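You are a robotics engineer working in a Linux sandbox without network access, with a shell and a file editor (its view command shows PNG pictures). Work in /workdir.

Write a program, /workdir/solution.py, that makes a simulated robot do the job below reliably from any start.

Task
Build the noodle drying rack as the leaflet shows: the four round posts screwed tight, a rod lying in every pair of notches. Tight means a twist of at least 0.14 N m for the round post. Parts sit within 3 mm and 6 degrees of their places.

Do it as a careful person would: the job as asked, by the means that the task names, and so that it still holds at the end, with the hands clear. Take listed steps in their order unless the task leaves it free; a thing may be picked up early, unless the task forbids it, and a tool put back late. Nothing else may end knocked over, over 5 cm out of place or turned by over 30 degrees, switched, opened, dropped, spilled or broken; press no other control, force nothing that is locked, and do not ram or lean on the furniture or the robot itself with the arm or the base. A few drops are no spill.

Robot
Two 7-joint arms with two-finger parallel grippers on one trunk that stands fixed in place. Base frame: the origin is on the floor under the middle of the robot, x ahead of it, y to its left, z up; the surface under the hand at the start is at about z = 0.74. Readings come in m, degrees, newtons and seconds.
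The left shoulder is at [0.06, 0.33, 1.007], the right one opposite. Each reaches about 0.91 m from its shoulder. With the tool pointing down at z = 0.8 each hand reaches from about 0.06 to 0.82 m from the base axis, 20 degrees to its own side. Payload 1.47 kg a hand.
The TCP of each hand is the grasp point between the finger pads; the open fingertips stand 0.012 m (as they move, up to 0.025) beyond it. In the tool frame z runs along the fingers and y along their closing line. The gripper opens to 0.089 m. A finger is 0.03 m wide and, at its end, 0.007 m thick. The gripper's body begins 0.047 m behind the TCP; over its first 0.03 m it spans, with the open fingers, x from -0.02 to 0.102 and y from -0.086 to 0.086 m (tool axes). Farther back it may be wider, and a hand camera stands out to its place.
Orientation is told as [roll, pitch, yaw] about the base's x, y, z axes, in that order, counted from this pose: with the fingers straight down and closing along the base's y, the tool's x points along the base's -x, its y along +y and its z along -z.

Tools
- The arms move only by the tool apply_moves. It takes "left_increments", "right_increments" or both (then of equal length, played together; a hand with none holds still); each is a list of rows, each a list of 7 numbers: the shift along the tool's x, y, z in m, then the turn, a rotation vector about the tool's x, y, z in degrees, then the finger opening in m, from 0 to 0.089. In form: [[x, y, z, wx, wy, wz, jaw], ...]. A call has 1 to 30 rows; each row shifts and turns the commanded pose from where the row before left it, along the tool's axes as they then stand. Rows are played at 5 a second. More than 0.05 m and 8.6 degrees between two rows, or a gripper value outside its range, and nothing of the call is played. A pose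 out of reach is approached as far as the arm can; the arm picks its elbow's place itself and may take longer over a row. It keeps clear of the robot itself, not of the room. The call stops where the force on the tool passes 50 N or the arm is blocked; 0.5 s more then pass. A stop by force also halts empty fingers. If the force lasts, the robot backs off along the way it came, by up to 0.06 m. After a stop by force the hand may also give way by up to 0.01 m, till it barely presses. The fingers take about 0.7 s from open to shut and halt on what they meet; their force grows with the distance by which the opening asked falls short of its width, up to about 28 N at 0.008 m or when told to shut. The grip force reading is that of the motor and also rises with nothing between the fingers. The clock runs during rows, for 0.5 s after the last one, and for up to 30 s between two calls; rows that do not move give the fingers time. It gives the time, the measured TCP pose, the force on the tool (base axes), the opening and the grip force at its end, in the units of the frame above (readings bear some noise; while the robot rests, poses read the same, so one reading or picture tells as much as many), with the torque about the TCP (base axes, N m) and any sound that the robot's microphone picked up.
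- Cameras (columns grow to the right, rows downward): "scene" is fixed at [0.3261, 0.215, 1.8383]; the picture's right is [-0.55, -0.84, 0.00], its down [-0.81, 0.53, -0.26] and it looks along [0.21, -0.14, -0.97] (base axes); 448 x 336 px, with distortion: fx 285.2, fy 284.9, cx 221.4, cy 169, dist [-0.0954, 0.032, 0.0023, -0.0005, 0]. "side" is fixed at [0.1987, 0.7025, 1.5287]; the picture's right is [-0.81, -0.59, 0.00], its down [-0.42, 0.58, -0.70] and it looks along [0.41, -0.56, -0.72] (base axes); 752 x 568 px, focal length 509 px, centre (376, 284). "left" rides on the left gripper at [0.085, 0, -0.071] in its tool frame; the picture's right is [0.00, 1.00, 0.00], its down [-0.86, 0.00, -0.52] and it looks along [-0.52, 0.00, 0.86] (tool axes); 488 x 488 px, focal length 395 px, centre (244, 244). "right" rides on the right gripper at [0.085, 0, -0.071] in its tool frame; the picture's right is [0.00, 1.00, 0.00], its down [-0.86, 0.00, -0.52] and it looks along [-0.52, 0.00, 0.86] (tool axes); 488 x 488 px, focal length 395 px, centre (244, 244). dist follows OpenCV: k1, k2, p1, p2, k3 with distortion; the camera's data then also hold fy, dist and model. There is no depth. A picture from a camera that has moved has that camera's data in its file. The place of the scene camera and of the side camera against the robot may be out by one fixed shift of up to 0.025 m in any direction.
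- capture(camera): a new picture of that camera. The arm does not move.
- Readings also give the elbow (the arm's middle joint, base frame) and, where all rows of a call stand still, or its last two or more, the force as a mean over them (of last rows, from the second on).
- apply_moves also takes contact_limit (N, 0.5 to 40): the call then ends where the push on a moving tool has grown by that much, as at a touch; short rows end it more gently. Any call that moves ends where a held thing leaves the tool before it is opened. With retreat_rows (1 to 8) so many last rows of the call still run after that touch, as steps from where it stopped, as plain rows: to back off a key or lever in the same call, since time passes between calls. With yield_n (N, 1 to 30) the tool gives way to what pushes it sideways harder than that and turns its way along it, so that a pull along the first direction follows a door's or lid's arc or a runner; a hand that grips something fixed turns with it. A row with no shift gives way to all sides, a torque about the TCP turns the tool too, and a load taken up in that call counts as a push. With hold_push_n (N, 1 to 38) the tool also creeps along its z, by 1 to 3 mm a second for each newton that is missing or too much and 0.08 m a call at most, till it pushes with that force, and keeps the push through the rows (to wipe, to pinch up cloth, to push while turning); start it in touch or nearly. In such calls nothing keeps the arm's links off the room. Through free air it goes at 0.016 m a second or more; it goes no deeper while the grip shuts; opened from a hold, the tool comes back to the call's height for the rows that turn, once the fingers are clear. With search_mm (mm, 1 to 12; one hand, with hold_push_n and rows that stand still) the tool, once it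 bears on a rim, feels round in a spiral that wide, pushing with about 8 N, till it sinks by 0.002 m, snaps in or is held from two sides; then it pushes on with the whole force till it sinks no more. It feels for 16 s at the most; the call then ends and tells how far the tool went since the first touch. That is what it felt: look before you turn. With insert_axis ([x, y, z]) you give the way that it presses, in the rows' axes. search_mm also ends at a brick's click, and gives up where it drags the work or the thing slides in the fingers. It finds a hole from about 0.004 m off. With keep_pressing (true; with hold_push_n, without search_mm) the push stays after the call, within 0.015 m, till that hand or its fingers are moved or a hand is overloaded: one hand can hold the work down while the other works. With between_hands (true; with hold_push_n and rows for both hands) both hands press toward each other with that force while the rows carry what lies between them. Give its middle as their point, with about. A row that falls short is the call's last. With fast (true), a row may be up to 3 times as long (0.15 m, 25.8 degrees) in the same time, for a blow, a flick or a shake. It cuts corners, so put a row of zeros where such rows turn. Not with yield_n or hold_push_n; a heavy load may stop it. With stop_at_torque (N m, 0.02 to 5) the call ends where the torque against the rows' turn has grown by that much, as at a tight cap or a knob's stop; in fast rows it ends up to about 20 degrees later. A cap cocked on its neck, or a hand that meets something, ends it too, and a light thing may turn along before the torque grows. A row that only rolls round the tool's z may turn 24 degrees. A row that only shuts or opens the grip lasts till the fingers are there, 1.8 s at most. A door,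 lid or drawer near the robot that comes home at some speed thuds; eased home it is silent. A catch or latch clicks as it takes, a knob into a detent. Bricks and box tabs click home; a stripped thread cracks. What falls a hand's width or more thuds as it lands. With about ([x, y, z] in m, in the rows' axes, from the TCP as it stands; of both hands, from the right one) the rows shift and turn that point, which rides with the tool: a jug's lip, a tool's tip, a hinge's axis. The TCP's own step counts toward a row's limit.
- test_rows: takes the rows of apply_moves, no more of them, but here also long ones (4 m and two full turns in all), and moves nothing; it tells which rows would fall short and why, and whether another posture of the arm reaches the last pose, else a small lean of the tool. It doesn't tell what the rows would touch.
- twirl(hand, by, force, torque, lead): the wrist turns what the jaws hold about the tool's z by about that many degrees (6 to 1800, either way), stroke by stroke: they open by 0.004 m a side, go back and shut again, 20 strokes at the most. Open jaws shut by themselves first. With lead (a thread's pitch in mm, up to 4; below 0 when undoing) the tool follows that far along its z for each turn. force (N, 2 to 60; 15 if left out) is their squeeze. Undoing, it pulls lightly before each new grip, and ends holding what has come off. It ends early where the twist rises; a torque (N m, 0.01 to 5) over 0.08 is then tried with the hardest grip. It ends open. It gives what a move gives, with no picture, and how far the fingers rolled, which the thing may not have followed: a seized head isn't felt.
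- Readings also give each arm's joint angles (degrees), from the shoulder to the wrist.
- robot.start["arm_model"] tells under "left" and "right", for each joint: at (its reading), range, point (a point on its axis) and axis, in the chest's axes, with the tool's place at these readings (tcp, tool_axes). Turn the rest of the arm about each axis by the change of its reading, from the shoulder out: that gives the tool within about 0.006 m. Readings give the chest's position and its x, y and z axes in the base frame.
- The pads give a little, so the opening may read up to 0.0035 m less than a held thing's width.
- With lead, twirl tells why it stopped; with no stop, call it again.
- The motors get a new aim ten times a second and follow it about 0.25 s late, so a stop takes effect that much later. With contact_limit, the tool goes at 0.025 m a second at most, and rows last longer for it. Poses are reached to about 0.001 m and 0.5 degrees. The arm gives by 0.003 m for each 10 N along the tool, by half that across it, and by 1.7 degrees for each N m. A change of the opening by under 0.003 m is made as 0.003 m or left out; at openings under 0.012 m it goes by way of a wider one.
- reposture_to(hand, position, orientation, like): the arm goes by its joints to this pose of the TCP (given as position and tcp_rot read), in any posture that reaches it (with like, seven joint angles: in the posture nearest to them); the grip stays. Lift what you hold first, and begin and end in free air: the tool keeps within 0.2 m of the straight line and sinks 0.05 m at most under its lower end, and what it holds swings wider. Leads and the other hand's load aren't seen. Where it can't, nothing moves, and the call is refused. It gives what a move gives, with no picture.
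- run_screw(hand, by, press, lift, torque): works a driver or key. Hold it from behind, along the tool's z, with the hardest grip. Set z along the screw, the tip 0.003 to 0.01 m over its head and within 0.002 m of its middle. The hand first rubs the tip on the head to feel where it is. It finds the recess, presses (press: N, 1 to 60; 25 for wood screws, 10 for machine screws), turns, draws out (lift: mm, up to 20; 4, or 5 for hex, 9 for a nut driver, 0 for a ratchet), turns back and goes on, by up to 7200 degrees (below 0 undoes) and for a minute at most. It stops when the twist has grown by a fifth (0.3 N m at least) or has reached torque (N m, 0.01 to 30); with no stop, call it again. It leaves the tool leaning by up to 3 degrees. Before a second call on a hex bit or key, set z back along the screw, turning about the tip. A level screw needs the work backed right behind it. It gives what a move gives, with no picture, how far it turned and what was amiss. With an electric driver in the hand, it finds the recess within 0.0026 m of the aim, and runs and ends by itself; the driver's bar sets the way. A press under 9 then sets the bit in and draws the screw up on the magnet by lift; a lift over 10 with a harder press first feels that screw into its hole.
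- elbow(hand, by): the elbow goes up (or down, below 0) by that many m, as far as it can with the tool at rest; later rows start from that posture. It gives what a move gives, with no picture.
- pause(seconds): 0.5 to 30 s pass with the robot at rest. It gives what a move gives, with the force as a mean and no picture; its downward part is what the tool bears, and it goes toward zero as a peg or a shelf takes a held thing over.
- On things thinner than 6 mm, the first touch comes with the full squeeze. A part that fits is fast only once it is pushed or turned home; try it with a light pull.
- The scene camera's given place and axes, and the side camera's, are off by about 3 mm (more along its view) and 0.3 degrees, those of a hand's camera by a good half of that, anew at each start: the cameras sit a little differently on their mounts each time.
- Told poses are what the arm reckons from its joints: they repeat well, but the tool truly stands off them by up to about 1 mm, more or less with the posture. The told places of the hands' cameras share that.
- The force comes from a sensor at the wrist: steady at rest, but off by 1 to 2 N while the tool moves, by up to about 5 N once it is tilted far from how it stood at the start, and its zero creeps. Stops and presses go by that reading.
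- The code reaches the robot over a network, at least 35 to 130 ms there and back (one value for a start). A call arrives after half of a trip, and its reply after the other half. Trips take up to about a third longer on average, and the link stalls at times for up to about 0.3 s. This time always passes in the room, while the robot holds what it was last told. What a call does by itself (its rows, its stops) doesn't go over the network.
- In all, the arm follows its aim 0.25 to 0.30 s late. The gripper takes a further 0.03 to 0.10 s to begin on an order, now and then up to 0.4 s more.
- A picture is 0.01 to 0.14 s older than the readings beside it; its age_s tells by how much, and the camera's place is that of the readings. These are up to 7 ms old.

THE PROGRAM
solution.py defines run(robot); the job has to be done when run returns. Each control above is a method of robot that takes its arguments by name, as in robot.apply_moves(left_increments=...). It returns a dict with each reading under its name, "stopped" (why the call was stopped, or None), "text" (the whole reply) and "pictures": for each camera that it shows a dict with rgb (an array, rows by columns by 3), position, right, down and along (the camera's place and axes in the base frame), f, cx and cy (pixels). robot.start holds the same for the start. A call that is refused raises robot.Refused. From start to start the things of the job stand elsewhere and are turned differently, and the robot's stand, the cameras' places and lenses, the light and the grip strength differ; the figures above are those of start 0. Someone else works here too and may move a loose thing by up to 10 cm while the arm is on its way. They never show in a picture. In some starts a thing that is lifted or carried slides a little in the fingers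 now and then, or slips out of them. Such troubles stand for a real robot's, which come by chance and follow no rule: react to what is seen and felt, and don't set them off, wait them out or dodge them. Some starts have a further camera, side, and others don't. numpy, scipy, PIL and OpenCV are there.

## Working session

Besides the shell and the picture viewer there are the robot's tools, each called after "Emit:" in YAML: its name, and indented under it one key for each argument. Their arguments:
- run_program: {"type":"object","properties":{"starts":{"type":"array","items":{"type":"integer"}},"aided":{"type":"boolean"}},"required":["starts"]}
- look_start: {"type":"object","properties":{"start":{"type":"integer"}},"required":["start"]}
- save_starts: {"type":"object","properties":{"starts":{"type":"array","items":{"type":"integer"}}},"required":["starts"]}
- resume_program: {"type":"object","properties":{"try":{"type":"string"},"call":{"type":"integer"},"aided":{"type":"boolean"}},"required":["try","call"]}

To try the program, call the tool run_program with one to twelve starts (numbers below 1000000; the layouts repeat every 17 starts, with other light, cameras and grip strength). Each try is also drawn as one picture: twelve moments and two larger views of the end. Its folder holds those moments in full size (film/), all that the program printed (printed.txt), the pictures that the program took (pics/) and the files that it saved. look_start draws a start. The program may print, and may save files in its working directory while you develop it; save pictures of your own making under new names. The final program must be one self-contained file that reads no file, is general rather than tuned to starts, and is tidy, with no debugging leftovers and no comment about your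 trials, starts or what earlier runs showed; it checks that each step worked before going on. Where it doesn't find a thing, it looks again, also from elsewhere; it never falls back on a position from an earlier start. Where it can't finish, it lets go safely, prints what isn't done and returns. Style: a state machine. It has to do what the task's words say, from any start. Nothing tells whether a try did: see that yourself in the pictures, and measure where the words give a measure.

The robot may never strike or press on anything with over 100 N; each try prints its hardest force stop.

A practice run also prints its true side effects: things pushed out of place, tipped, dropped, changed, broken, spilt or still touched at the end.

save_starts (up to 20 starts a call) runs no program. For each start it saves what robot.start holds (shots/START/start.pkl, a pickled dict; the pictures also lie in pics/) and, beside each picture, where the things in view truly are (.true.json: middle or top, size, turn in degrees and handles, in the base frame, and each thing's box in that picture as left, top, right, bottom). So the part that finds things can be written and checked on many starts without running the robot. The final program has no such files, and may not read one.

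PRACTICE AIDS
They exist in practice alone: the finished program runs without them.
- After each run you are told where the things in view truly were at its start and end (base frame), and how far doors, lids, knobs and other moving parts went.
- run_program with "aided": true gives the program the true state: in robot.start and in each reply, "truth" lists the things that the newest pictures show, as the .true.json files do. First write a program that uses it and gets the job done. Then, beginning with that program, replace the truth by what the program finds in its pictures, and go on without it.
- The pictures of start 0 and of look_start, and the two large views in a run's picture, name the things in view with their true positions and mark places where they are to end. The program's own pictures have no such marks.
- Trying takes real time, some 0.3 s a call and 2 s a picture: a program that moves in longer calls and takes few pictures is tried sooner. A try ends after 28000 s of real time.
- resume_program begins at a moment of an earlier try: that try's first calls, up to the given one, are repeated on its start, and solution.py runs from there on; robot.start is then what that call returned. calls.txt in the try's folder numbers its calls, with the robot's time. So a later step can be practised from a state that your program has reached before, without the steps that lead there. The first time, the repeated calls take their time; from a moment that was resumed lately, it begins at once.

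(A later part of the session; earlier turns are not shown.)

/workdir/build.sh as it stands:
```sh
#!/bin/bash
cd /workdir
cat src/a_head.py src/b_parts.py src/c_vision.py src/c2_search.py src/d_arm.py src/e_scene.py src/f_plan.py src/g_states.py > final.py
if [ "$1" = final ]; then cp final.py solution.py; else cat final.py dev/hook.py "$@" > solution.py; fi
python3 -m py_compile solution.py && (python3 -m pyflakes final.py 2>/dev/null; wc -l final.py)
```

```bash
cd /workdir && cat src/f_plan.py
```

```text
# ---------------------------------------------------------------- planning

PAD = 0.011             # how far the fingertips reach past the line along which they hold a part
SHORT_PAD = 0.0065      # the same for a rod that is to be laid on the table
SHALLOW_PAD = -0.0035   # and for a part that is only tipped or swept
NARROW = 0.0065         # the least by which the fingers open wider than a part
ROOMY, TIGHT = 0.003, 0.0005        # the clearance that is wanted round the hand, and the least that will do
LIFT = 0.035            # the straight way up that frees a part from what holds it
HOVER = 0.07            # the height over a part from which the hand takes a look at it
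BRINK = 0.17            # a part that falls nearer than this to the table's edge may go over it
TIPPING = 55.0
STROKE_STEP = 8
TILTS = (0, 8, -8, 15, -15, 22, -22, 30, -30, 38, -38, 46, -46)

# How a part is held: its width, the opening to approach with, places along it to hold it by (best first), further ones
# for laying it aside, the steps in which the fingers can go round it, and the turns that leave it looking the same.
Handling = namedtuple("Handling", "width opening holds spare_holds roll_step symmetries")
Plan = namedtuple("Plan", "arm part grip opening goal cost")


def symmetries(roll_step, flips):
    rolls = range(0, 360, roll_step)
    return np.array([pose(rotation=turn(X, flip) @ turn(Z, roll)) for flip in flips for roll in rolls])


def on_axis(*heights, x=0.0):
    return [(x, 0.0, z) for z in heights]


POST_HOLDS = on_axis(POST - 0.016, POST - 0.028, POST - 0.042)
HANDLING = {
    SQUARE_POST: Handling(0.022, 0.037, POST_HOLDS, on_axis(0.035, 0.016), 90, symmetries(90, [0])),
    ROUND_POST: Handling(0.022, 0.037, POST_HOLDS, on_axis(0.035, 0.016), 15, symmetries(15, [0])),
    RAIL: Handling(0.022, 0.035, on_axis(0, 0.034, -0.034, x=0.0125), on_axis(0.06, -0.06, 0.085, -0.085, x=0.0125),
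                   90, symmetries(360, [0, 180])),
    ROD: Handling(0.012, 0.021, on_axis(0, 0.025, -0.025, 0.05, -0.05, 0.075, -0.075),
                  on_axis(0.1, -0.1, 0.125, -0.125), 15, symmetries(15, [0, 180]))}


def grasps(scene, part, pad=PAD, anywhere=False):
    """Tool poses that hold the part with the fingertips clear of the ground, and a cost for each."""
    handling = HANDLING[part.shape]
    first_roll = heading(part.pose[2, :2]) + 90.0 if handling.roll_step < 90 else 0.0
    tools, costs = [], []
    for roll in range(0, 360, handling.roll_step):
        closing = part.pose[:3, :3] @ toward(first_roll + roll)
        if abs(closing[2]) > (0.3 if handling.roll_step < 90 else 0.72):
            continue
        for tilt, (rank, hold) in itertools.product(TILTS, enumerate(handling.holds + anywhere * handling.spare_holds)):
            along = turn(closing, tilt) @ unit(closing * closing[2] - Z)
            tool = pose(carried(part.pose, hold) - (finger_tip(0.0) - pad) * along,
                        np.column_stack([np.cross(closing, along), closing, along]))
            back = max(0.002 - scene.headroom(tool, handling.opening), 0.0) / max(-along[2], 0.1)
            slant = abs(along @ part.pose[:3, 2])
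            bite = (pad - back) * np.sqrt(max(1 - slant ** 2, 0.0)) + 0.015 * slant
            if bite > min(pad - 0.001, 0.004) and back < 0.015:
                tools.append(shifted(tool, -back * along))
                costs.append(0.3 * rank + 30.0 * back)
    return np.reshape(tools, (-1, 4, 4)), np.array(costs)


def strain(arm, tools):
    return np.maximum(arm.effort(tools), arm.effort(shifted(tools, LIFT * Z)))


def poised(tool, height=LIFT):
    """The pose at this height over `tool` from which the fingers slide onto a part, even if they close on a slant."""
    return shifted(tool, height * Z - LIFT * tool[2, 1] * tool[:3, 1])


def access(scene, arm, tool, opening, obstacles):
    """The clearance of a hand on its way to `tool` and straight up from there."""
    way = [shifted(tool, height * Z) for height in (0.0, 0.02, 0.045, HOVER)]
    way += [poised(tool), poised(tool, HOVER)] if abs(tool[2, 1]) > 0.1 else []
    return min(scene.clearance(arm, step, opening, obstacles) for step in way)


def lies_under(part, balls, within=np.inf):
    """Whether any of the balls, but for those of pins and studs, is over the part and `within` that height of it."""
    own = part.balls()[:, None]
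    rise = balls[:, 2] - own[..., 2]
    over = length(own[..., :2] - balls[:, :2]) < own[..., 3] + balls[:, 3] - 0.004
    return np.any(over & (rise > 0.008) & (rise < within) & (balls[:, 3] > 0.004))


def way_out(scene, arm, tool, opening, obstacles, load=None):
    """The level shift, mostly none at all, after which the hand can go straight up; None if it is shut in."""
    def room(step):
        return scene.clearance(arm, step, opening, obstacles, load)

    least = min(room(tool) - 0.001, TIGHT)
    backward = heading(arm.wrist(tool) - (carried(tool, load.middle) if load else tool[:3, 3]))
    heights = np.arange(0.015, obstacles[:, 2].max() + 0.1 - tool[2, 3], 0.015)
    for distance, slant in [(0.0, 0), *itertools.product((0.03, 0.06, 0.1, 0.15, 0.22, 0.3), (0, 40, -40))]:
        way = distance * toward(backward + slant)
        steps = [share * way for share in np.linspace(1.0, 0.0, int(distance / 0.015), endpoint=False)]
        if (not distance or np.isfinite(arm.effort(shifted(tool, way)))) and all(
                room(shifted(tool, step)) > least for step in [way + height * Z for height in heights] + steps):
            return way
    return None


def room_to_pick(scene, arm, part, tool, obstacles, lifting=True):
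    """The room round the hand and the opening that gives it; between close neighbours the fingers open less."""
    handling, ways = HANDLING[part.shape], []
    for opening in (handling.opening, handling.width + NARROW):
        ways.append((min(access(scene, arm, tool, opening, obstacles), (opening - handling.width) / 2,
                         hand_gap(hand_boxes(opening)[10:], tool, part.balls())), opening))
        if not -0.005 < ways[0][0] < ROOMY:
            break
    room, opening = max(ways)
    load = Part(part.shape, inverse(tool) @ part.pose) if lifting else None
    if room > TIGHT and (lifting and lies_under(part, obstacles, LIFT + 0.02)
                         or way_out(scene, arm, shifted(tool, LIFT * Z), opening, obstacles, load) is None):
        return -1.0, opening
    return room, opening


def can_grip(scene, arms, part, room, pad=PAD, at=None):
    """Whether some arm can pick the part up with this much room, from where it is or from where the part `at` is."""
    tools, obstacles = grasps(scene, at or part, pad, anywhere=True)[0], scene.obstacles(part)
    return any(room_to_pick(scene, arm, at or part, tool, obstacles)[0] > room
               for arm in arms for tool in tools[np.isfinite(strain(arm, tools))])


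def released(tool, shape):
    """The pose that lets go of a part without the lower finger sinking."""
    handling = HANDLING[shape]
    return shifted(tool, abs(tool[2, 1]) * (handling.opening - handling.width) / 2 * Z)


def plans(scene, arms, parts, goals, lifting=True, **manner):
    """Ways to bring one of `parts` to one of the poses `goals`, roomy and easy ones first."""
    tables, totals = [], []
    for part in parts:
        tools, costs = grasps(scene, part, **manner)
        apart = max(scene.gap_to_base(part), 0.0)       # near parts go first, as the rack soon shuts them in
        for order, arm in enumerate(arms):
            cost = costs + strain(arm, tools) + scene.misgiving(tools) + 0.3 * order
            cost = cost + 1.5 * apart + 25.0 * min(apart, 0.12)
            picks = tools[np.isfinite(cost)]
            places = goals @ (inverse(part.pose) @ picks)[:, None]
            total = cost[np.isfinite(cost), None] + strain(arm, places) + scene.misgiving(places)
            tables += [(arm, part, picks, places, *index) for index in np.argwhere(np.isfinite(total))]
            totals += total[np.isfinite(total)].tolist()
    obstacles = {part: scene.obstacles(part) for part in parts}

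    @functools.lru_cache(maxsize=None)
    def room_at(arm, part, tool):
        return room_to_pick(scene, arm, part, np.frombuffer(tool).reshape(4, 4), obstacles[part], lifting)

    order, tight = np.argsort(totals), []
    for index in order:
        arm, part, picks, places, pick, place = tables[index]
        room, opening = room_at(arm, part, picks[pick].tobytes())
        if room > TIGHT:
            letting_go = released(places[pick, place], part.shape)
            room = min(room, access(scene, arm, letting_go, HANDLING[part.shape].opening, obstacles[part]))
            plan = Plan(arm, part, inverse(picks[pick]) @ part.pose, opening, goals[place], totals[index])
            if room > ROOMY and opening == HANDLING[part.shape].opening:
                yield plan
            elif room > TIGHT:
                tight.append(plan)
            if tight and totals[index] > tight[0].cost + 2.0:
                yield tight.pop(0)
    yield from tight


def resting_places(scene, part, rotation, near, aloof=False):
    """Poses of the part, with these axes or turned about the vertical, on bare level ground; nearest first.

    If `aloof`, places that are far from other parts and neither near the base nor behind it come first.
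    """
    space, places = scene.open_space(part), []
    spots = Survey.grid[::12, ::12].reshape(-1, 2)
    remote = np.maximum(np.min([length(spots - shoulder[:2]) for shoulder in SHOULDERS.values()], 0) - 0.68, 0.0)
    for angle in range(0, 360, 30):
        axes = turn(Z, angle) @ rotation
        footprint = np.pad(spots, ((0, 0), (0, 1)))[:, None] + part.shape.balls[:, :3] @ axes.T
        room = space[Ground.cells(footprint)].min(1)
        costs = length(spots - near[:2]) + (3.0 + 9.0 * aloof) * remote
        costs -= 8.0 * np.minimum(room, 0.075 if aloof else 0.05)
        for reach in (0.0, 0.15) if aloof else ():
            costs -= 6.0 * np.minimum(outside_base(scene.base.pose, footprint - reach * X).min(1), 0.09)
        for spot, cost in zip(spots[room > 0.022], costs[room > 0.022]):
            height = scene.height(np.append(spot, 0.0)) - np.min(part.shape.edges[:, 0] @ axes[2])
            places.append((cost, pose([*spot, height], axes)))
    return [place for _, place in sorted(places, key=lambda entry: entry[0])]


def detours(scene, arms, part, goals=None, clear_of=None):
    """Ways to put a part on a bare spot from where it can go to one of `goals`, or else out of the way (of `clear_of`).

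    A rail that lies on its side is tipped up, or else taken to where there is room for that.
    """
    variants = HANDLING[part.shape].symmetries[::max(1, 90 // HANDLING[part.shape].roll_step // 2)]
    rest = np.eye(3) if part.pose[2, 2] > 0.9 and part.shape in STANDING and goals is None else LYING
    if part.shape is RAIL and rail_roll(part.pose) > 60.0:
        rest = LYING @ turn(Z, 90.0 * round(rail_roll(part.pose) / 90.0))
        places = resting_places(scene, part, rest @ turn(Z, -TIPPING), part.middle, aloof=goals is None)[:400:2]
        if places:
            tipped = (np.array(places)[:, None] @ variants).reshape(-1, 4, 4)
            yield from plans(scene, arms, [part], tipped, pad=SHALLOW_PAD)
        goals = None
    pad = SHORT_PAD if part.shape is ROD else PAD
    if not can_grip(scene, arms, part, TIGHT, pad):
        return
    near = part.middle if goals is None else (part.middle + scene.base.middle) / 2
    places = (place for place in resting_places(scene, part, rest, near, aloof=goals is None)
              if not clear_of or overlap(Part(part.shape, place), clear_of) < -0.09)
    for place in itertools.islice(places, 0, 420, 7):
        start, part.pose = part.pose, place
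        useful = goals is None or next(plans(scene, arms, [part], goals), None)
        part.pose = start
        if useful:
            yield from itertools.islice(plans(scene, arms, [part], place @ variants, pad=pad, anywhere=True), 2)


def blockers(scene, arms, parts):
    """The movable parts that keep the hand from `parts`, each with the one it shuts in; the freest grasp first."""
    ranked = []
    for part, arm in itertools.product(parts, arms):
        neighbours = [other for other in scene.loose + scene.free_rods()
                      if other is not part and overlap(part, other) > -0.16]
        fixed, opening = scene.obstacles(part, *neighbours), HANDLING[part.shape].opening
        tools, costs = grasps(scene, part, anywhere=True)
        costs = costs + strain(arm, tools)
        feasible = np.argsort(costs)[:np.isfinite(costs).sum()]
        for index in feasible[::1 + len(feasible) // 100]:
            if access(scene, arm, tools[index], opening, fixed) > ROOMY:
                group = [other for other in neighbours if lies_under(part, other.balls())
                         or access(scene, arm, tools[index], opening, other.balls()) < ROOMY]
                ranked += [(len(group) + 0.3 * costs[index], other, part) for other in group]
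    return list(dict.fromkeys(entry[1:] for entry in sorted(ranked, key=lambda entry: entry[0])))


def sweeps(scene, arms, part, where):
    """The poses a little to the side of `where` at which the lying part could be gripped."""
    for distance in (0.012, -0.012, 0.018, -0.018):
        moved = Part(part.shape, shifted(where, distance * unit(np.cross(Z, where[:3, 2]))))
        if scene.part_clearance(moved, scene.obstacles(part)) > -0.003 and can_grip(scene, arms, part, TIGHT, at=moved):
            yield moved.pose


def nudges(scene, arms, parts):
    """Ways to sweep parts that lie too close to a ledge or a neighbour away from it, between the open fingers."""
    for part in parts:
        if abs(part.pose[2, 2]) < 0.5 and not can_grip(scene, arms, part, TIGHT):
            for goal in sweeps(scene, arms, part, part.pose):
                yield from plans(scene, arms, [part], goal[None], lifting=False, pad=SHALLOW_PAD, anywhere=True)


def shoving_tools(scene, part, way):
    """Tool poses with the closed fingertips behind the lying part, low enough to push it the whole `way`."""
    ahead, aside = unit(way), unit(np.cross(Z, way))
    points = carried(part.pose, part.shape.edges[:, 0])
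    behind = part.middle + (np.min((points - part.middle) @ ahead) - 0.008) * ahead
    core = np.array([[*behind + distance * ahead, 0.0] for distance in np.arange(-0.02, 0.02, 0.003)])
    for spin, sideways, forward, offset in itertools.product(range(0, 360, 90), (0, 12, -12, 24, -24, 34, -34, 44, -44),
                                                             (0, 15, 30), (0.0, 0.004, -0.004, 0.008, -0.008)):
        rotation = hand_rotation(heading(ahead) + spin, sideways * aside + forward * ahead)
        tips = behind + offset * aside - np.abs(ahead @ rotation[:, :2]) @ (0.015, 0.007) * ahead
        tool = pose(tips - finger_tip(0.0) * rotation[:, 2], rotation)
        headroom = min(scene.headroom(shifted(tool, share * way), 0.0) for share in np.linspace(0, 1, 5))
        tool[2, 3] += max(0.002 - headroom, -0.003)
        miss = hand_gap(hand_boxes(0.0)[:4], shifted(tool, 0.02 * ahead), core)
        if miss < 0.003:
            yield tool, 100.0 * abs(offset) + 500.0 * miss


def shoves_along(scene, arms, part, way):
    """Ways to push the lying part by the shift `way`, roomy and easy ones first."""
    obstacles, options = scene.obstacles(part), []
    for (tool, cost), arm in itertools.product(shoving_tools(scene, part, way), arms):
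        cost = cost + strain(arm, np.array([tool, shifted(tool, way)])).max() + scene.misgiving(tool)
        if np.isfinite(cost):
            options.append((cost, arm, tool))
    options.sort(key=lambda option: option[0])
    for room, (cost, arm, tool) in itertools.product((ROOMY, 3 * TIGHT), options):
        if all(access(scene, arm, shifted(tool, share * way), 0.0, obstacles) > room for share in np.linspace(0, 1, 9)):
            yield Plan(arm, part, inverse(tool) @ part.pose, 0.0, shifted(part.pose, way), cost)


def shoves(scene, arms, parts):
    """Ways to push parts lengthwise from where they cannot be gripped to where they can be gripped or swept."""
    for part in parts:
        if abs(part.pose[2, 2]) > 0.2 or can_grip(scene, arms, part, ROOMY):
            continue
        obstacles, axis, open_ways = scene.obstacles(part), unit(part.pose[:3, 2] * (1, 1, 0)), {-1, 1}
        for distance, sign in itertools.product(np.arange(0.03, 0.3, 0.02), (-1, 1)):
            way = sign * distance * axis
            moved = Part(part.shape, shifted(part.pose, way))
            if moved.middle[0] < scene.ground.edge + 0.05 or scene.part_clearance(moved, obstacles) < -0.005:
                open_ways.discard(sign)
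            if sign not in open_ways or not can_grip(scene, arms, part, TIGHT, SHALLOW_PAD, at=moved):
                continue
            roomy = can_grip(scene, arms, part, ROOMY, at=moved)
            if roomy or next(sweeps(scene, arms, part, moved.pose), None) is not None:
                open_ways.discard(sign)
                yield from shoves_along(scene, arms, part, way)


def come_to_rest(shape, where):
    """Where a part ends up that is let go at this pose: a rail that leans on an edge falls over."""
    if shape is not RAIL:
        return where
    corners = carried(where, RAIL.edges[:, 0])
    fall = rail_roll(where) - 90.0 * np.floor((rail_roll(where) + 10.0) / 90.0)
    return turned(where, corners[corners[:, 2].argmin()], unit(np.cross(where[:3, 0], Z)), fall)


def sag_room(scene, arm, tools, obstacles):
    """The gap that the held part keeps at these tool poses even if it slides and tips."""
    loads = [Part(arm.load.shape, tool @ arm.load.pose) for tool in tools]
    return min(scene.part_clearance(load, obstacles, sagging=True) for load in loads)


def route(scene, arm, goal, step):
    """Poses from here to `goal`, by the lowest way over the things in between."""
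    start, obstacles = arm.aim, scene.obstacles()
    opening = round(arm.read("width"), 3)
    wanted = min(0.015, *(scene.clearance(arm, end, opening, obstacles, arm.load) - 0.002 for end in (start, goal)))
    heights = np.arange(max(start[2, 3], goal[2, 3]), max(start[2, 3], goal[2, 3], 1.19) + 0.01, 0.025)
    ways = [way_out(scene, arm, end, opening, obstacles, arm.load) for end in (start, goal)]
    out, back = ([shifted(end, way)] if np.any(way) else [] for end, way in zip((start, goal), ways))
    best, least_lack = None, np.inf
    for height in heights if arm.load else (0.0, *heights):
        gates = (out or [start]) + (back or [goal])
        over = [shifted(gate, (height - gate[2, 3]) * Z) for gate in gates if height > gate[2, 3] + 0.002]
        poses = arm.path([corner for corner in out + over + back for _ in range(2)] + [goal], step, 7.5)
        poses = [arm.within_reach(tool) for tool in poses[:-1]] + [goal]
        lack = max(wanted - min(scene.clearance(arm, tool, opening, obstacles, arm.load) for tool in poses), 0.0)
        if arm.load:
            level = [tool for tool in poses if tool[2, 3] > height - 0.003]
            lack += 0.1 * max(0.003 - sag_room(scene, arm, level, obstacles), 0.0)
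        if lack < least_lack - 0.0005 or lack == 0.0:
            best, least_lack = poses, lack
        if lack == 0.0:
            break
    return best


def lookout(scene, arm, slot, place, other_side):
    """The lowest safe tool pose beside the way down to `place` from which the camera sees past the held part.

    The part is not held nearer to the table's edge than it has to be.
    """
    ahead, aside = unit(place[:3, :2].T * (1, 1, 0))
    spots = [shifted(place, distance * ahead + side * aside)
             for distance in {ROD: [0.06], RAIL: [0.03]}.get(slot.shape, [0.0, 0.03]) for side in (-0.04, 0.04)]
    risks = np.array([arm.stretch(spot) / 10 + max(scene.ground.edge + 0.13 - spot[0, 3], 0.0) for spot in spots])
    options = itertools.product(slot.entry + np.arange(0.035, 0.22, 0.01), zip(-risks if other_side else risks, spots))
    obstacles, opening = scene.obstacles(), round(arm.read("width"), 3)
    best, best_room = None, -np.inf
    for height, (_, spot) in sorted(options, key=lambda option: option[0] + option[1][0]):
        tools = [arm.within_reach(shifted(tool, height * Z)) for tool in (spot, place)]
        room = min(sag_room(scene, arm, tools, obstacles),
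                   *(scene.clearance(arm, tool, opening, obstacles) for tool in tools))
        if room > best_room:
            best, best_room = tools[0], room
        if room > 0.004:
            break
    return best


def way_in(scene, arm, spot):
    """The stages on the way to `spot`: the held part is brought down before it comes near the table's edge."""
    gate = arm.within_reach(shifted(spot, max(scene.ground.edge + BRINK - spot[0, 3], 0.0) * X))
    if gate[0, 3] - spot[0, 3] < 0.03 or arm.distance_to(spot) < BRINK or not np.isfinite(arm.effort(gate)):
        return [spot]
    obstacles, opening = scene.obstacles(), round(arm.read("width"), 3)
    room = min(sag_room(scene, arm, [gate], obstacles), scene.clearance(arm, gate, opening, obstacles))
    return [gate, spot] if room > 0.004 else [spot]


def strokes(scene, arm, post):
    """The tool poses of the longest easy stroke that screws the standing round post down."""
    hold, obstacles = carried(post.pose, POST_HOLDS[0]), scene.obstacles(post)
    opening, outward = HANDLING[ROUND_POST].opening, arm.bearing(hold)

    def usable(tool):
        reachable = np.isfinite(arm.effort(shifted(tool, 0.015 * Z)))
        return reachable and scene.clearance(arm, tool, opening, obstacles) > ROOMY

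    def swing(tool, angles):
        return list(itertools.takewhile(usable, (turned(tool, hold, Z, angle) for angle in angles)))

    best, best_merit = [], -np.inf
    for lean in TILTS[:1] + TILTS[1::2]:
        rotation = hand_rotation(180.0 + outward, lean * toward(outward))
        middle = pose(hold - (finger_tip(0.0) - PAD) * rotation[:, 2], rotation)
        back = swing(middle, range(0, 101, STROKE_STEP))
        stroke = back[::-1] + swing(middle, range(-STROKE_STEP, -101, -STROKE_STEP)) if back else []
        if len(stroke) > 3 and len(stroke) - 0.45 * lean > best_merit:
            best, best_merit = stroke, len(stroke) - 0.45 * lean
    return best


PUSH_OPENING = 0.07
Push = namedtuple("Push", "arm tools base")


def awkwardness(scene, arms, bases):
    """For each pose of the base, how hard its top places are to reach and how near its holes are to the edge."""
    holes = np.array([bases @ slot.place for slot in scene.slots[:len(HOLES)]])[..., 0, 3]
    total = 70.0 * np.maximum(scene.ground.edge + BRINK - holes, 0.0).sum(0)
    for slot in scene.slots[10:]:
        tools, costs = grasps(scene, Part(slot.shape, scene.base.pose @ slot.place))
        tools = bases[:, None] @ (inverse(scene.base.pose) @ tools[costs < 0.2])
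        total += np.minimum(strain(scene.supplier(arms, slot.shape), tools).min(1) ** 2 / 3, 40.0)
    return total


def base_room(scene, base):
    """The margin that the base at this pose keeps from the table's edge, the trays and loose parts."""
    rim = carried(base, BASE.edges[:, 0])
    parts = np.vstack([part.balls() for part in scene.loose] + [[0, 0, 0, 0]])
    return min(rim[:, 0].min() - scene.ground.edge + 0.015, scene.ground.room[Ground.cells(rim)].min() - 0.012,
               np.min(outside_base(base, parts[:, :3]) - parts[:, 3]) - 0.025)


def pushes(scene, arms):
    """Ways to slide the base, with two fingertips on one side, to where the rack is easier to build."""
    base, slides = scene.base.pose, []
    room = min(base_room(scene, base) - 0.001, 0.0)
    for side, slant, distance, spin in itertools.product(range(4), (-18, -9, 0, 9, 18), np.arange(0.02, 0.13, 0.01),
                                                         (-14, -7, 0, 7, 14)):
        depth, width = np.roll(BASE_HALF, side)
        inward, along = base[:3, :3] @ toward(90 * side), base[:3, :3] @ toward(90 * side + 90)
        # where on that side a push gives this motion, for a plate that rubs evenly all over
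        offset = -(0.1 ** 2 * np.radians(spin) / distance + depth * toward(slant)[1]) / toward(slant)[0]
        steps = [turned(shifted(base, share * distance * turn(Z, slant + share * spin / 2) @ inward),
                        base[:3, 3] + share * distance * turn(Z, slant + share * spin / 2) @ inward, Z, share * spin)
                 for share in np.linspace(0.0, 1.0, 5)]
        if abs(offset) < width - 0.055 and all(base_room(scene, step) > room for step in steps[:0:-1]):
            contact = base[:3, 3] - depth * inward + offset * along
            slides.append((contact, inward, steps, 10 * distance + 0.03 * abs(spin)))
    costs = awkwardness(scene, arms, np.array([slide[2][-1] for slide in slides] + [base]))
    costs[:-1] += [slide[3] + 5.0 for slide in slides]
    obstacles = scene.obstacles(scene.base)
    for index in itertools.takewhile(lambda index: index < len(slides), np.argsort(costs)):
        contact, inward, steps, _ = slides[index]
        for lean, arm, flip in itertools.product((0, 10, 18, 25, 32, 38), arms, (0, 180)):
            rotation = hand_rotation(heading(inward) + flip, -lean * inward)
            low = max(scene.height(contact - 0.03 * inward), TABLE) + 0.006
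            corner = contact - (BASE_TOP - low) * (np.tan(np.radians(lean)) * inward + Z)
            front = turn(np.cross(Z, inward), lean) @ inward
            tool = pose(corner - finger_tip(PUSH_OPENING) * rotation[:, 2] - 0.015 * front, rotation)
            tools = [shifted(tool, -0.014 * inward)] + [step @ inverse(base) @ tool for step in steps]
            if (np.isfinite(strain(arm, np.array(tools))).all()
                    and access(scene, arm, tools[0], PUSH_OPENING, obstacles) > 0.004
                    and all(hand_gap(hand_boxes(PUSH_OPENING), tool, obstacles) > 0.004 for tool in tools)):
                yield Push(arm, tools, steps[-1])
                break
```

```bash
cd /workdir && sed -n 1,310p src/g_states.py
```

```text
# ---------------------------------------------------------------- the state machine

class State(enum.Enum):
    START = "raise the hands out of the way"
    SURVEY = "look over the table and find the parts"
    SHIFT_BASE = "slide the base to where its far places can be reached"
    CHOOSE = "take the next place in the leaflet's order and plan for it"
    APPROACH = "go over the part and look at it"
    NUDGE = "sweep the part away from a ledge"
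    SHOVE = "push the part out of a narrow place"
    GRASP = "take the part"
    CARRY = "bring it over its place and look at both"
    SEAT = "lower it into its place by feel"
    PUT_DOWN = "lay it on a bare spot instead"
    ADJUST = "shift a seated part to the middle of its place"
    CHECK = "look whether it sits"
    TIGHTEN = "screw a round post down"
    INSPECT = "measure the rack after a step of the leaflet"
    RECOVER = "get clear after a move was stopped"
    FINISH = "take the hands away and report"
    DONE = "return"


SURVEY_POINTS = ((0.50, 0.46), (0.71, 0.46), (0.71, 0.26), (0.50, 0.26), (0.50, 0.06), (0.71, 0.06))
SLIGHTLY_WOUND, BADLY_WOUND = 22.0, 65.0
SEATING_FORCE = 8.0     # newtons
FULL_TWIST, GOOD_TWIST, LEAST_TWIST = 0.2, 0.17, 0.14       # newton metres
TURNING_GRIP, MOST_TURNS, MOST_STROKES = 0.016, 7, 80
MAX_ATTEMPTS, MAX_SURVEYS, MAX_HALTS = 14, 20, 20


class Builder:
    """Each state is the method of its name, which does its work, checks it and returns the next state."""

    def __init__(self, robot):
        self.robot = robot
        self.arms = [Arm(robot, "right"), Arm(robot, "left")]       # the one at work comes first
        self.scene = Scene()
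        self.slot, self.plan, self.purpose = None, None, None       # the purpose is the state that the plan leads to
        self.goal, self.sighting = None, None       # the held part's pose in its slot, and a close look's correction
        self.inspected = 1          # the last step of the leaflet that was seen to be right
        self.surveys, self.fruitless, self.halts, self.shifts = 0, 0, 0, 0

    def run(self):
        state = State.START
        while state is not State.DONE:
            try:
                state = getattr(self, state.name.lower())()
            except Exception as trouble:        # whatever went wrong, the hand has to get clear
                print(f"stopped while trying to {state.value}: {trouble}")
                self.halts += 1
                if state is State.FINISH:
                    state = self.report()
                else:
                    state = State.RECOVER if self.halts < MAX_HALTS + 5 else State.FINISH

    # ------------------------------------------------------------ moves and looks that several states use

    @property
    def arm(self):
        return self.arms[0]

    def travel(self, goal):
        arm = self.arm
        if self.scene.ground:
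            arm.follow(route(self.scene, arm, goal, 0.02 if arm.load else 0.035))
        else:
            arm.move(goal, step=0.035)

    def head_for(self, goal):
        """Travels as near as the arm gets to `goal`, or to a roomy place above it, and relaxes the arm there."""
        arm, scene = self.arm, self.scene
        arm.jaw = arm.jaw if arm.load else JAW_OPEN
        while (scene.ground and goal[2, 3] < 1.2
               and scene.clearance(arm, goal, JAW_OPEN, scene.obstacles(), arm.load) < 0.045):
            goal = arm.within_reach(shifted(goal, 0.02 * Z))
        with contextlib.suppress(OutOfReach):
            self.travel(goal)
            if SLIGHTLY_WOUND < arm.winding < BADLY_WOUND:
                arm.unwind()

    def park(self):
        """Takes the hand aside and high up, where even a badly wound arm has room to relax."""
        arm = self.arm
        rotation = hand_rotation(180.0 + 20.0 * arm.side, (15.0, 0.0))
        for _ in range(2):
            self.head_for(pose(np.array([0.42, 0.5 * arm.side, 1.2]) - rotation @ CAMERA, rotation))
            if arm.winding < BADLY_WOUND or arm.pose[2, 3] < 1.1:
                break
            arm.unwind()

    def use(self, arm):
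        if arm is not self.arm or arm.winding > BADLY_WOUND:
            self.park()
        if arm is not self.arm:
            self.arms.reverse()

    def snapshot_from(self, camera):
        self.head_for(self.arm.overhead(np.asarray(camera)))
        return self.arm.snapshot()

    def rack_views(self, offsets=((-1, -1), (-1, 1), (1, 1), (1, -1))):
        top = max(part.balls()[:, 2].max() for part in self.scene.rack())
        middle = self.scene.base.middle * (1, 1, 0) + max(top + 0.32, 1.15) * Z - 0.03 * X
        return [self.arm.view(self.snapshot_from(middle + 0.064 * np.array([x, y, 0]))) for x, y in offsets]

    def find_rack(self):
        """Looks from above for a rack that may have moved; tells whether it was seen."""
        views = self.rack_views()
        return self.scene.find_base(views) and self.scene.refit_rack(views)

    def calibrate(self, snapshots):
        """Finds how the camera sits on the hand, from views of the base with the hand turned three ways."""
        arm, base = self.arm, self.scene.base
        outward = arm.bearing(base.middle)
        spot = arm.shoulder + min(length((base.middle - arm.shoulder)[:2]), 0.64) * toward(outward)
        arm.move(pose([*spot[:2], 1.05], hand_rotation(180.0 + outward)), step=0.035)
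        views = []
        for spin in (-120.0, 0.0, 120.0):
            arm.move(pose([*spot[:2], 0.96], hand_rotation(180.0 + outward + spin)), step=0.035)
            views.append(arm.view())
        arm.rise(0.1)
        views += [arm.view(snapshot) for snapshot in snapshots]
        found = fit([base], views, [], base.pose, [0.003, 0.003, 0, 0, 0, 1.0],
                    mount_spread=[0.0015, 0.0015, 0.004, 0.2, 0.2, 0.2])
        if found.score > FAIR_FIT:
            arm.mount, base.pose = arm.mount @ found.mount, found.motion @ base.pose

    def let_go(self, shape):
        """Opens the fingers and draws them back."""
        arm = self.arm
        arm.jaw, arm.load = HANDLING[shape].opening, None
        tool = released(arm.aim, shape)
        arm.play([tool] * 3)
        arm.move(arm.within_reach(tool @ pose(-0.03 * Z)), step=0.008)
        arm.rise(HOVER - 0.025)

    def lose_sight_of(self, part):
        print(f"a {part.shape.name} is not where it was seen")
        self.scene.forget(part)
        self.scene.mirages.append(part)
        return State.SURVEY

    # ------------------------------------------------------------ the states

    def start(self):
        for _ in range(2):
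            self.arms.reverse()
            self.arm.jaw = JAW_OPEN
            self.arm.rise(max(1.08 - self.arm.pose[2, 3], 0.0))
            self.park()
        return State.SURVEY

    def survey(self):
        scene, first = self.scene, self.scene.ground is None
        if self.surveys == MAX_SURVEYS:
            return State.FINISH
        elsewhere = 0.05 * toward(137.0 * self.surveys) * (self.surveys > 0)
        self.surveys += 1
        snapshots = {}
        for arm in list(self.arms):
            self.use(arm)
            snapshots[arm] = [self.snapshot_from(elsewhere + (x, y * arm.side, 1.19)) for x, y in SURVEY_POINTS]

        def views():
            return [arm.view(snapshot) for arm in self.arms for snapshot in snapshots[arm]]

        if first:
            for arm in self.arms:
                arm.balance = white_balance([picture for picture, _ in snapshots[arm]])
            if not scene.find_base(views()):
                return State.SURVEY
            for arm in list(self.arms):
                self.use(arm)
                self.calibrate(snapshots[arm])
            scene.take_stock(views())
            scene.ground = Ground(views(), scene.base, scene.loose)
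            scene.note_holders()
        else:
            if not scene.refit_rack(views(), 0.004, 1.5):
                return State.SURVEY
            close_views = self.rack_views()
            scene.refit_rack(close_views)
            scene.review(close_views)
            scene.take_stock(views() + close_views)
        missing = {shape.name: scene.missing(shape) for shape in STOCK if scene.missing(shape) > 0}
        self.fruitless = self.fruitless + 1 if missing else 0
        if missing:
            print(f"not found: {missing}")
        return State.SURVEY if 0 < self.fruitless < 3 else State.SHIFT_BASE

    def shift_base(self):
        scene = self.scene
        if self.shifts == 4 or len(scene.rack()) > 1:
            return State.CHOOSE
        for push in itertools.islice(pushes(scene, list(self.arms)), 12):
            self.use(push.arm)
            if self.arm.can_follow([shifted(push.tools[0], LIFT * Z), *push.tools]):
                break
        else:
            return State.CHOOSE
        self.shifts += 1
        arm = self.arm
        arm.jaw = PUSH_OPENING
        self.travel(arm.within_reach(shifted(push.tools[0], HOVER * Z)))
        if scene.sight_rack(arm.view(), scene.base.middle) is not None:
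            arm.move(shifted(push.tools[0], LIFT * Z))
            if not arm.feel_through(push.tools[0]):
                arm.play(arm.path(push.tools[1:], 0.005, 2.0), contact_limit=30)
                scene.move_rack(arm.pose @ inverse(push.tools[1]))
                arm.move(arm.within_reach(arm.pose @ inverse(push.tools[1]) @ push.tools[0]), step=0.005)
            arm.rise(HOVER)
        return State.SHIFT_BASE if self.find_rack() else State.SURVEY

    def choose(self):
        scene = self.scene
        unfinished = [slot for slot in scene.slots if not slot.done]
        step = min((slot.step for slot in unfinished), default=scene.slots[-1].step + 1)
        self.inspected = min(self.inspected, step - 1)
        if self.inspected < step - 1:
            return State.INSPECT
        if not unfinished:
            return State.FINISH
        slot = self.slot = max((slot for slot in unfinished if slot.step == step), key=lambda slot: (
            bool(slot.part or scene.occupants(slot)),
            length(scene.target(slot)[:3, 3] - scene.supplier(self.arms, slot.shape).shoulder)))
        if slot.correction is not None:
            slot.corrections += 1
        elif slot.attempts >= MAX_ATTEMPTS:
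            return State.FINISH
        else:
            slot.attempts += 1
            if slot.part:
                return State.TIGHTEN
        for self.purpose, options in self.ways_to_fill(slot):
            for self.plan in itertools.islice(options, 25):
                pick, place = np.array([self.plan.part.pose, self.plan.goal]) @ inverse(self.plan.grip)
                self.use(self.plan.arm)
                if self.arm.can_follow([poised(pick), pick, shifted(place, LIFT * Z), place]):
                    return State.APPROACH
        print(f"{slot}: no way to get a part there")
        if slot.part:
            slot.correction, slot.corrections = None, MAX_CORRECTIONS
            return State.CHOOSE
        slot.attempts += 2
        scene.loose = [part for part in scene.loose if part.shape is not slot.shape]        # they are looked for afresh
        return State.SURVEY

    def ways_to_fill(self, slot):
        """Groups of plans, each with its purpose; what lies in the slot or astray is moved first."""
        scene, arms, occupants = self.scene, list(self.arms), self.scene.occupants(slot)
        if slot.part:
            goal = shifted(slot.part.pose, slot.correction)
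            yield State.ADJUST, plans(scene, arms, [slot.part], goal[None], lifting=False)
            return
        goals = scene.target(slot) @ HANDLING[slot.shape].symmetries
        stock = [part for part in scene.loose if part.shape is slot.shape]
        strays = [part for part in stock if scene.is_astray(part)]
        if slot.attempts == 1:      # before the rack grows in the way
            yield State.NUDGE, nudges(scene, arms, stock)
        for parts in [occupants] if occupants else [strays, stock] if 0 < len(strays) < len(stock) else [stock]:
            if len(occupants) <= 1:
                yield State.CARRY, plans(scene, arms, [part for part in parts if part in stock], goals)
            for part in parts:
                yield State.PUT_DOWN, detours(scene, arms, part, None if occupants else goals)
            yield State.NUDGE, nudges(scene, arms, parts)
            for blocker, part in blockers(scene, arms, parts)[:6]:
                if blocker not in scene.loose:
                    scene.shut_in = part
                yield State.PUT_DOWN, detours(scene, arms, blocker, clear_of=part)
            yield State.SHOVE, shoves(scene, arms, parts)

    def approach(self):
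        arm, scene, part = self.arm, self.scene, self.plan.part
        if part.shape is ROD:       # its ends, and the second rail, are out of sight from close by
            if not scene.refit_rack(self.rack_views([(0, 0)])):
                return State.SURVEY
            where = scene.measure(part, [arm.view(self.snapshot_from(part.middle + 0.33 * Z - 0.02 * X))], 0.003, 0.7)
            if where is None:
                return self.lose_sight_of(part)
            part.pose = where
        arm.jaw = self.plan.opening
        self.travel(arm.within_reach(poised(part.pose @ inverse(self.plan.grip), HOVER)))
        if not self.follow_with_eye(part, 0.003):
            return self.lose_sight_of(part)
        return self.purpose if self.purpose in (State.NUDGE, State.SHOVE) else State.GRASP

    def follow_with_eye(self, part, shift):
        """Corrects the part's pose by a close look; tells whether it is there, or may be there behind others."""
        view = self.arm.view()
        if len(view.outline([part], self.scene.others(part))[0]) < 30:
            return True
        where = self.scene.measure(part, [view], shift, 2.5)
        if where is not None:
            lengthwise = (where[:3, 3] - part.pose[:3, 3]) @ where[:3, 2] if part.shape is ROD else 0.0
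            part.pose = shifted(where, -lengthwise * where[:3, 2])
        return where is not None

    def straddle(self):
        """Lowers the fingers to their planned place at the part."""
        arm, pick = self.arm, self.plan.part.pose @ inverse(self.plan.grip)
        if arm.feel_through(arm.within_reach(poised(pick, HOVER - 0.015)), poised(pick), pick):
            if arm.pose[2, 3] - pick[2, 3] > 0.004:
                raise Halted("the fingers met something on the way down")
            arm.rise(0.0015)

    def nudge(self):
        arm, part = self.arm, self.plan.part
```

```bash
cd /workdir && sed -n 311,600p src/g_states.py; cat v/rp1.txt v/rp2.txt
```

```text
        across = unit(np.cross(Z, part.pose[:3, 2]))
        way = across * ((self.plan.goal - part.pose)[:3, 3] @ across)
        play = unit(way) * (self.plan.opening - HANDLING[part.shape].width) / 2
        self.straddle()
        if arm.feel_through(shifted(arm.aim, -0.008 * Z), force=TOUCH - 1.0, step=0.0007):
            arm.rise(0.001)
        start = arm.pose
        arm.feel_through(shifted(arm.aim, way + play), step=0.002)
        arm.move(shifted(arm.aim, -play), step=0.002)
        part.pose = shifted(part.pose, (arm.pose - start)[:3, 3] * (1, 1, 0))
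        arm.rise(HOVER)
        return State.CHOOSE if self.follow_with_eye(part, 0.004) else self.lose_sight_of(part)

    def shove(self):
        arm, plan = self.arm, self.plan
        self.straddle()
        arm.feel_through(plan.goal @ inverse(plan.grip), force=SEATING_FORCE)
        arm.rise(HOVER)
        self.scene.forget(plan.part)
        return State.SURVEY

    def grasp(self):
        arm, part, grip = self.arm, self.plan.part, self.plan.grip
        self.straddle()
        if not self.follow_with_eye(part, 0.0015):
            arm.rise(HOVER)
            return self.lose_sight_of(part)
        aside = (part.pose @ inverse(grip) - arm.pose)[:3, 3] @ arm.pose[:3, 1]
        if abs(aside) > 0.001:
            arm.move(arm.aim @ pose(aside * Y))
        arm.set_jaw(0.0)
        if not self.grips(part):
            self.scene.mirages.append(part)
            arm.set_jaw(self.plan.opening)
            raise Halted("the fingers did not close on the part")
        if self.purpose is not State.ADJUST:
            self.scene.forget(part)
            arm.load = Part(part.shape, inverse(arm.pose) @ part.pose)
            arm.rise(LIFT)
            self.confirm_hold()
        return self.purpose

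    def grips(self, part):
        return abs(self.arm.read("width") - HANDLING[part.shape].width) < 0.0045

    def confirm_hold(self):
        if not self.grips(self.arm.load):
            raise Halted("the fingers lost their hold")

    def adjust(self):
        arm, slot = self.arm, self.slot
        start, lifted = arm.pose, shifted(arm.aim, 0.0015 * (slot.shape is ROD) * Z)
        arm.feel_through(lifted, shifted(lifted, slot.correction), force=TOUCH + 2.0, step=0.002)
        slot.part.pose, slot.correction = shifted(slot.part.pose, (arm.pose - start)[:3, 3] * (1, 1, 0)), None
        self.let_go(slot.shape)
        return State.CHECK

    def carry(self):
        self.use(self.arm)
        view = self.sight_goal()
        if self.sighting is None:       # the rack has been moved, or the camera looks past it
            if not self.find_rack():
                return self.set_aside(near=self.plan.part.middle)
            view = self.sight_goal()
            self.sighting = np.eye(4) if self.sighting is None else self.sighting
        if self.slot.shape is ROD:      # a rod that has tipped in the fingers is levelled by the rails
            lengthwise = (self.sighting @ self.goal - self.goal)[:3, 3] @ self.goal[:3, 2]
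            self.sighting = shifted(self.sighting, -lengthwise * self.goal[:3, 2])
        elif self.load_has_slid(view) and not self.can_set_down(self.goal):
            return self.set_aside()
        return State.SEAT

    def sight_goal(self):
        """Brings the held part beside its slot and measures the rack from there; returns the view."""
        arm, scene, slot = self.arm, self.scene, self.slot
        goals = scene.target(slot) @ HANDLING[slot.shape].symmetries
        self.goal = goals[nearest(goals, self.plan.goal)]
        spot = lookout(scene, arm, slot, self.goal @ inverse(arm.load.pose), slot.attempts % 2 == 0)
        for stage in way_in(scene, arm, spot):
            self.travel(stage)
        view = arm.view()
        self.sighting = scene.sight_rack(view, self.goal[:3, 3], within=0.12 if slot.shape in STANDING else 0.2)
        return view

    def load_has_slid(self, view):
        """Measures how the part sits in the fingers; tells whether it has slid or tipped there."""
        arm = self.arm
        view.in_hand = view.in_hand[:1]
        held, grip = Part(arm.load.shape, arm.pose @ arm.load.pose), arm.pose @ pose((finger_tip(0.0) - PAD) * Z)
        best = firm = fit([held], [view], [], grip, [0.001, 0.0007, 0.001, 0.5, 1.0, 0.5])
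        tipped = [(tip, 4.0, 0.1) for tip in (9, -9, 18, -18, 27, -27)]
        for tip, play, margin in [(0, 1.0, 0.03), (0, 4.0, 0.08), *tipped]:
            guess = shifted(turned(np.eye(4), grip[:3, 3], grip[:3, 1], tip), -0.004 * Z)
            found = fit([Part(held.shape, guess @ held.pose)], [view], [], grip, [0.004, 0.0007, 0.004, 0.5, play, 0.5])
            sunk = (found.motion @ guess @ grip - grip)[2, 3] < 0.0005
            if sunk and found.score > max(best.score + 0.01, firm.score + margin):
                best = found._replace(motion=found.motion @ guess)
            if play > 1.0 and best.score > 0.6:
                break
        if best.score > FAIR_FIT:
            arm.load.pose = inverse(arm.pose) @ best.motion @ held.pose
        return best is not firm

    def can_set_down(self, goal):
        """Whether the hand can bring its load to the pose `goal` and open there."""
        arm, scene, shape = self.arm, self.scene, self.arm.load.shape
        tool = goal @ inverse(arm.load.pose)
        return (np.isfinite(strain(arm, tool))
                and access(scene, arm, released(tool, shape), HANDLING[shape].opening, scene.obstacles()) > TIGHT)

    def seat(self):
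        arm, slot = self.arm, self.slot
        rest = THREAD if slot.shape is ROUND_POST else 0.0
        goal = shifted(self.sighting @ self.goal, rest * Z)
        place, depth = goal @ inverse(arm.load.pose), slot.entry - rest
        allowed = depth + 0.013 if slot.shape is ROD else min(depth / 2, 0.006)     # a rod may hang low in the fingers

        def gap():
            return (arm.pose @ arm.load.pose - goal)[2, 3]

        top = max((arm.aim - place)[2, 3], depth + 0.02)
        way = [arm.within_reach(shifted(place, height * Z)) for height in (top, *np.linspace(top, depth + 0.006, 4))]
        if not arm.feel_through(*way, force=SEATING_FORCE, step=0.005):
            arm.feel_through(shifted(place, -0.006 * Z), force=SEATING_FORCE, step=0.002)
        if self.grips(slot) and allowed < gap() < depth + 0.004:
            allowed = min(allowed, 0.35 * gap())        # the fingers give a little even if the part stays on a rim
            arm.play([arm.aim] * 5, hold_push_n=SEATING_FORCE, search_mm=4, insert_axis=(-arm.pose[2, :3]).tolist())
        self.confirm_hold()
        if gap() > allowed:
            print(f"{slot}: it does not go in")
            pushed_back = max(depth - 0.004 - gap(), 0.0) * (slot.shape in STANDING)
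            arm.load.pose = shifted(arm.load.pose, pushed_back * arm.pose[2, :3])
            arm.rise(LIFT)
            return self.try_again()
        slot.fill(Part(slot.shape, shifted(self.goal, rest * Z)))
        self.let_go(slot.shape)
        return State.CHECK

    def try_again(self):
        self.slot.attempts += 1
        if self.purpose is State.PUT_DOWN or self.slot.attempts % 4 == 0 or self.halts >= MAX_HALTS:
            return self.set_aside()
        return State.CARRY

    def set_aside(self, near=None):
        """Plans to put the held part on a bare spot, a new one after each halt, or else back where it was."""
        arm = self.arm
        held, goal = Part(arm.load.shape, arm.pose @ arm.load.pose), self.plan.part.pose
        near = held.middle if near is None else near
        places = filter(self.can_set_down, resting_places(self.scene, held, self.plan.goal[:3, :3], near))
        for place in itertools.islice(places, 3 * self.halts, 3 * self.halts + 60, 4):
            tool = place @ inverse(arm.load.pose)
            if arm.can_follow([shifted(tool, LIFT * Z), tool]):
                goal = place
                break
        self.plan, self.purpose = self.plan._replace(goal=goal), State.PUT_DOWN
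        return State.PUT_DOWN

    def put_down(self):
        arm = self.arm
        tool = self.plan.goal @ inverse(arm.load.pose)
        self.travel(arm.within_reach(shifted(tool, LIFT * Z)))
        if not arm.feel_through(shifted(tool, 0.006 * Z)):
            arm.feel_through(shifted(tool, -0.003 * Z), force=TOUCH - 1.0, step=0.001)
        part = Part(arm.load.shape, come_to_rest(arm.load.shape, arm.pose @ arm.load.pose))
        self.scene.loose.append(part)
        self.let_go(part.shape)
        views = [arm.view(self.snapshot_from(part.middle * (1, 1, 0) + (-0.03, y, 1.19))) for y in (-0.08, 0.08)]
        return State.CHOOSE if self.scene.locate(part, views, 0.004, 1.5) else self.lose_sight_of(part)

    def check(self):
        slot = self.slot
        where = self.scene.measure(slot.part, [self.arm.view()], 0.002, 1.0)
        if where is None or self.scene.misplacement(slot, Part(slot.shape, where)) > TOLERANCE[slot.shape] + 0.002:
            return State.INSPECT
        return State.CHOOSE

    def tighten(self):
        scene, slot = self.scene, self.slot
        ways = {arm: strokes(scene, arm, slot.part) for arm in self.arms}
        self.use(max(ways, key=lambda arm: len(ways[arm]) * (1 + (arm is self.arm))))
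        arm, stroke, opening = self.arm, ways[self.arm], HANDLING[ROUND_POST].opening
        if not stroke:
            return State.SURVEY
        arm.jaw = opening
        self.travel(arm.within_reach(shifted(stroke[len(stroke) // 2], HOVER * Z)))
        where = scene.measure(slot.part, [arm.view()], 0.002, 0.0)
        if where is None:
            return State.SURVEY
        axis = Part(ROUND_POST, where).middle
        aside = (axis - slot.part.middle) * (1, 1, 0)
        stroke = [shifted(tool, aside - (THREAD / 2 + PITCH * STROKE_STEP * k / 360) * Z)
                  for k, tool in enumerate(stroke)]
        descent = [arm.within_reach(shifted(stroke[len(stroke) // 2], height * Z)) for height in (0.05, 0.03, 0.0)]
        if arm.feel_through(*descent):
            raise Halted("the fingers met something on the way down")
        turns, wanted = 0.0, GOOD_TWIST
        for _ in range(MOST_STROKES):
            arm.follow(stroke[nearest(stroke, arm.pose)::-1])
            arm.set_jaw(TURNING_GRIP)
            stopped = arm.play(stroke[1:], stop_at_torque=0.14)
            gripping = arm.twist(axis)
            arm.set_jaw(opening)
            turns += STROKE_STEP * nearest(stroke, arm.pose) / 360
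            if gripping - arm.twist(axis) > 0.06 or turns > THREAD / PITCH + (-0.4 if stopped else 0.8):
                slot.tight = self.final_twist(stroke, axis) > wanted
                wanted = max(wanted - 0.01, LEAST_TWIST)
            if slot.tight or turns > MOST_TURNS:
                break
        if slot.tight:
            slot.part.pose = shifted(slot.part.pose, (scene.target(slot) - slot.part.pose)[2, 3] * Z)
        else:
            print(f"{slot}: it does not get tight")
            slot.attempts += 2
        self.let_go(ROUND_POST)
        return State.CHECK if slot.tight else State.INSPECT

    def final_twist(self, stroke, axis):
        """Turns the post on in small steps, with the hardest grip; returns the largest twist that it took."""
        arm = self.arm
        reached = nearest(stroke, arm.pose)
        first = max(min(reached, len(stroke) - 7), 0)

        def twist_at(angle):
            tool = turned(stroke[first], axis, Z, -angle)
            arm.play(arm.path([tool], 0.01, 7.5) + [tool] * 3)
            return arm.twist(axis)

        arm.follow(stroke[first:reached + 1][::-1])
        unloaded, twists = twist_at(0), {}
        arm.set_jaw(0.0)
        for angle in range(3, min(48, STROKE_STEP * (len(stroke) - first - 1)) + 1, 3):
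            twists[angle] = twist_at(angle)
            if twists[angle] - unloaded > FULL_TWIST:
                break
        arm.set_jaw(HANDLING[ROUND_POST].opening)
        peak = max(twists, key=twists.get)
        return twists[peak] - twist_at(peak)        # the sensor's zero changes with the posture

    def inspect(self):
        scene, count = self.scene, len(self.scene.others())
        views = self.rack_views()
        if not scene.refit_rack(views):
            return State.SURVEY
        scene.review(views)
        self.inspected = min((slot.step - 1 for slot in scene.slots if not slot.done), default=scene.slots[-1].step)
        return State.CHOOSE if len(scene.others()) == count else State.SURVEY

    def recover(self):
        arm = self.arm
        arm.play([arm.aim] * 2)
        if arm.load and arm.read("width") < HANDLING[arm.load.shape].width - 0.0045:
            print(f"a {arm.load.shape.name} slipped out of the fingers")
            arm.load = None
        else:
            self.scene.snags.append(arm.pose)
        if not arm.load and arm.jaw < 0.02:
            arm.set_jaw(arm.read("width") + 0.015)
        arm.rise(0.03 if arm.load else HOVER)
        if not arm.load:
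            return State.SURVEY if self.halts < MAX_HALTS else State.FINISH
        if arm.winding > SLIGHTLY_WOUND:
            self.park()
        return self.try_again()

    def finish(self):
        arm = self.arm
        if arm.load:        # it is lowered until it rests on something
            with contextlib.suppress(OutOfReach):
                arm.feel_through(shifted(arm.aim, (TABLE - arm.aim[2, 3]) * Z))
            self.let_go(arm.load.shape)
        self.park()
        return self.report()

    def report(self):
        faults = []
        for slot in self.scene.slots:
            if not slot.part:
                faults.append(f"{slot} is missing")
            elif self.scene.misplacement(slot, slot.part) > 0.003:
                faults.append(f"{slot} is out of its place")
            elif slot.shape is ROUND_POST and not slot.tight:
                faults.append(f"{slot} is not tight")
        print("\n".join(f"not done: {fault}" for fault in faults) or "the rack is built")
        return State.DONE


def run(robot):
    Builder(robot).run()
```

```bash
cd /workdir && ./build.sh final && cmp final.py solution.py && grep -c "open(" solution.py; cp solution.py dev/solution_clean_043.py
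```

```text
2345 final.py
0
```

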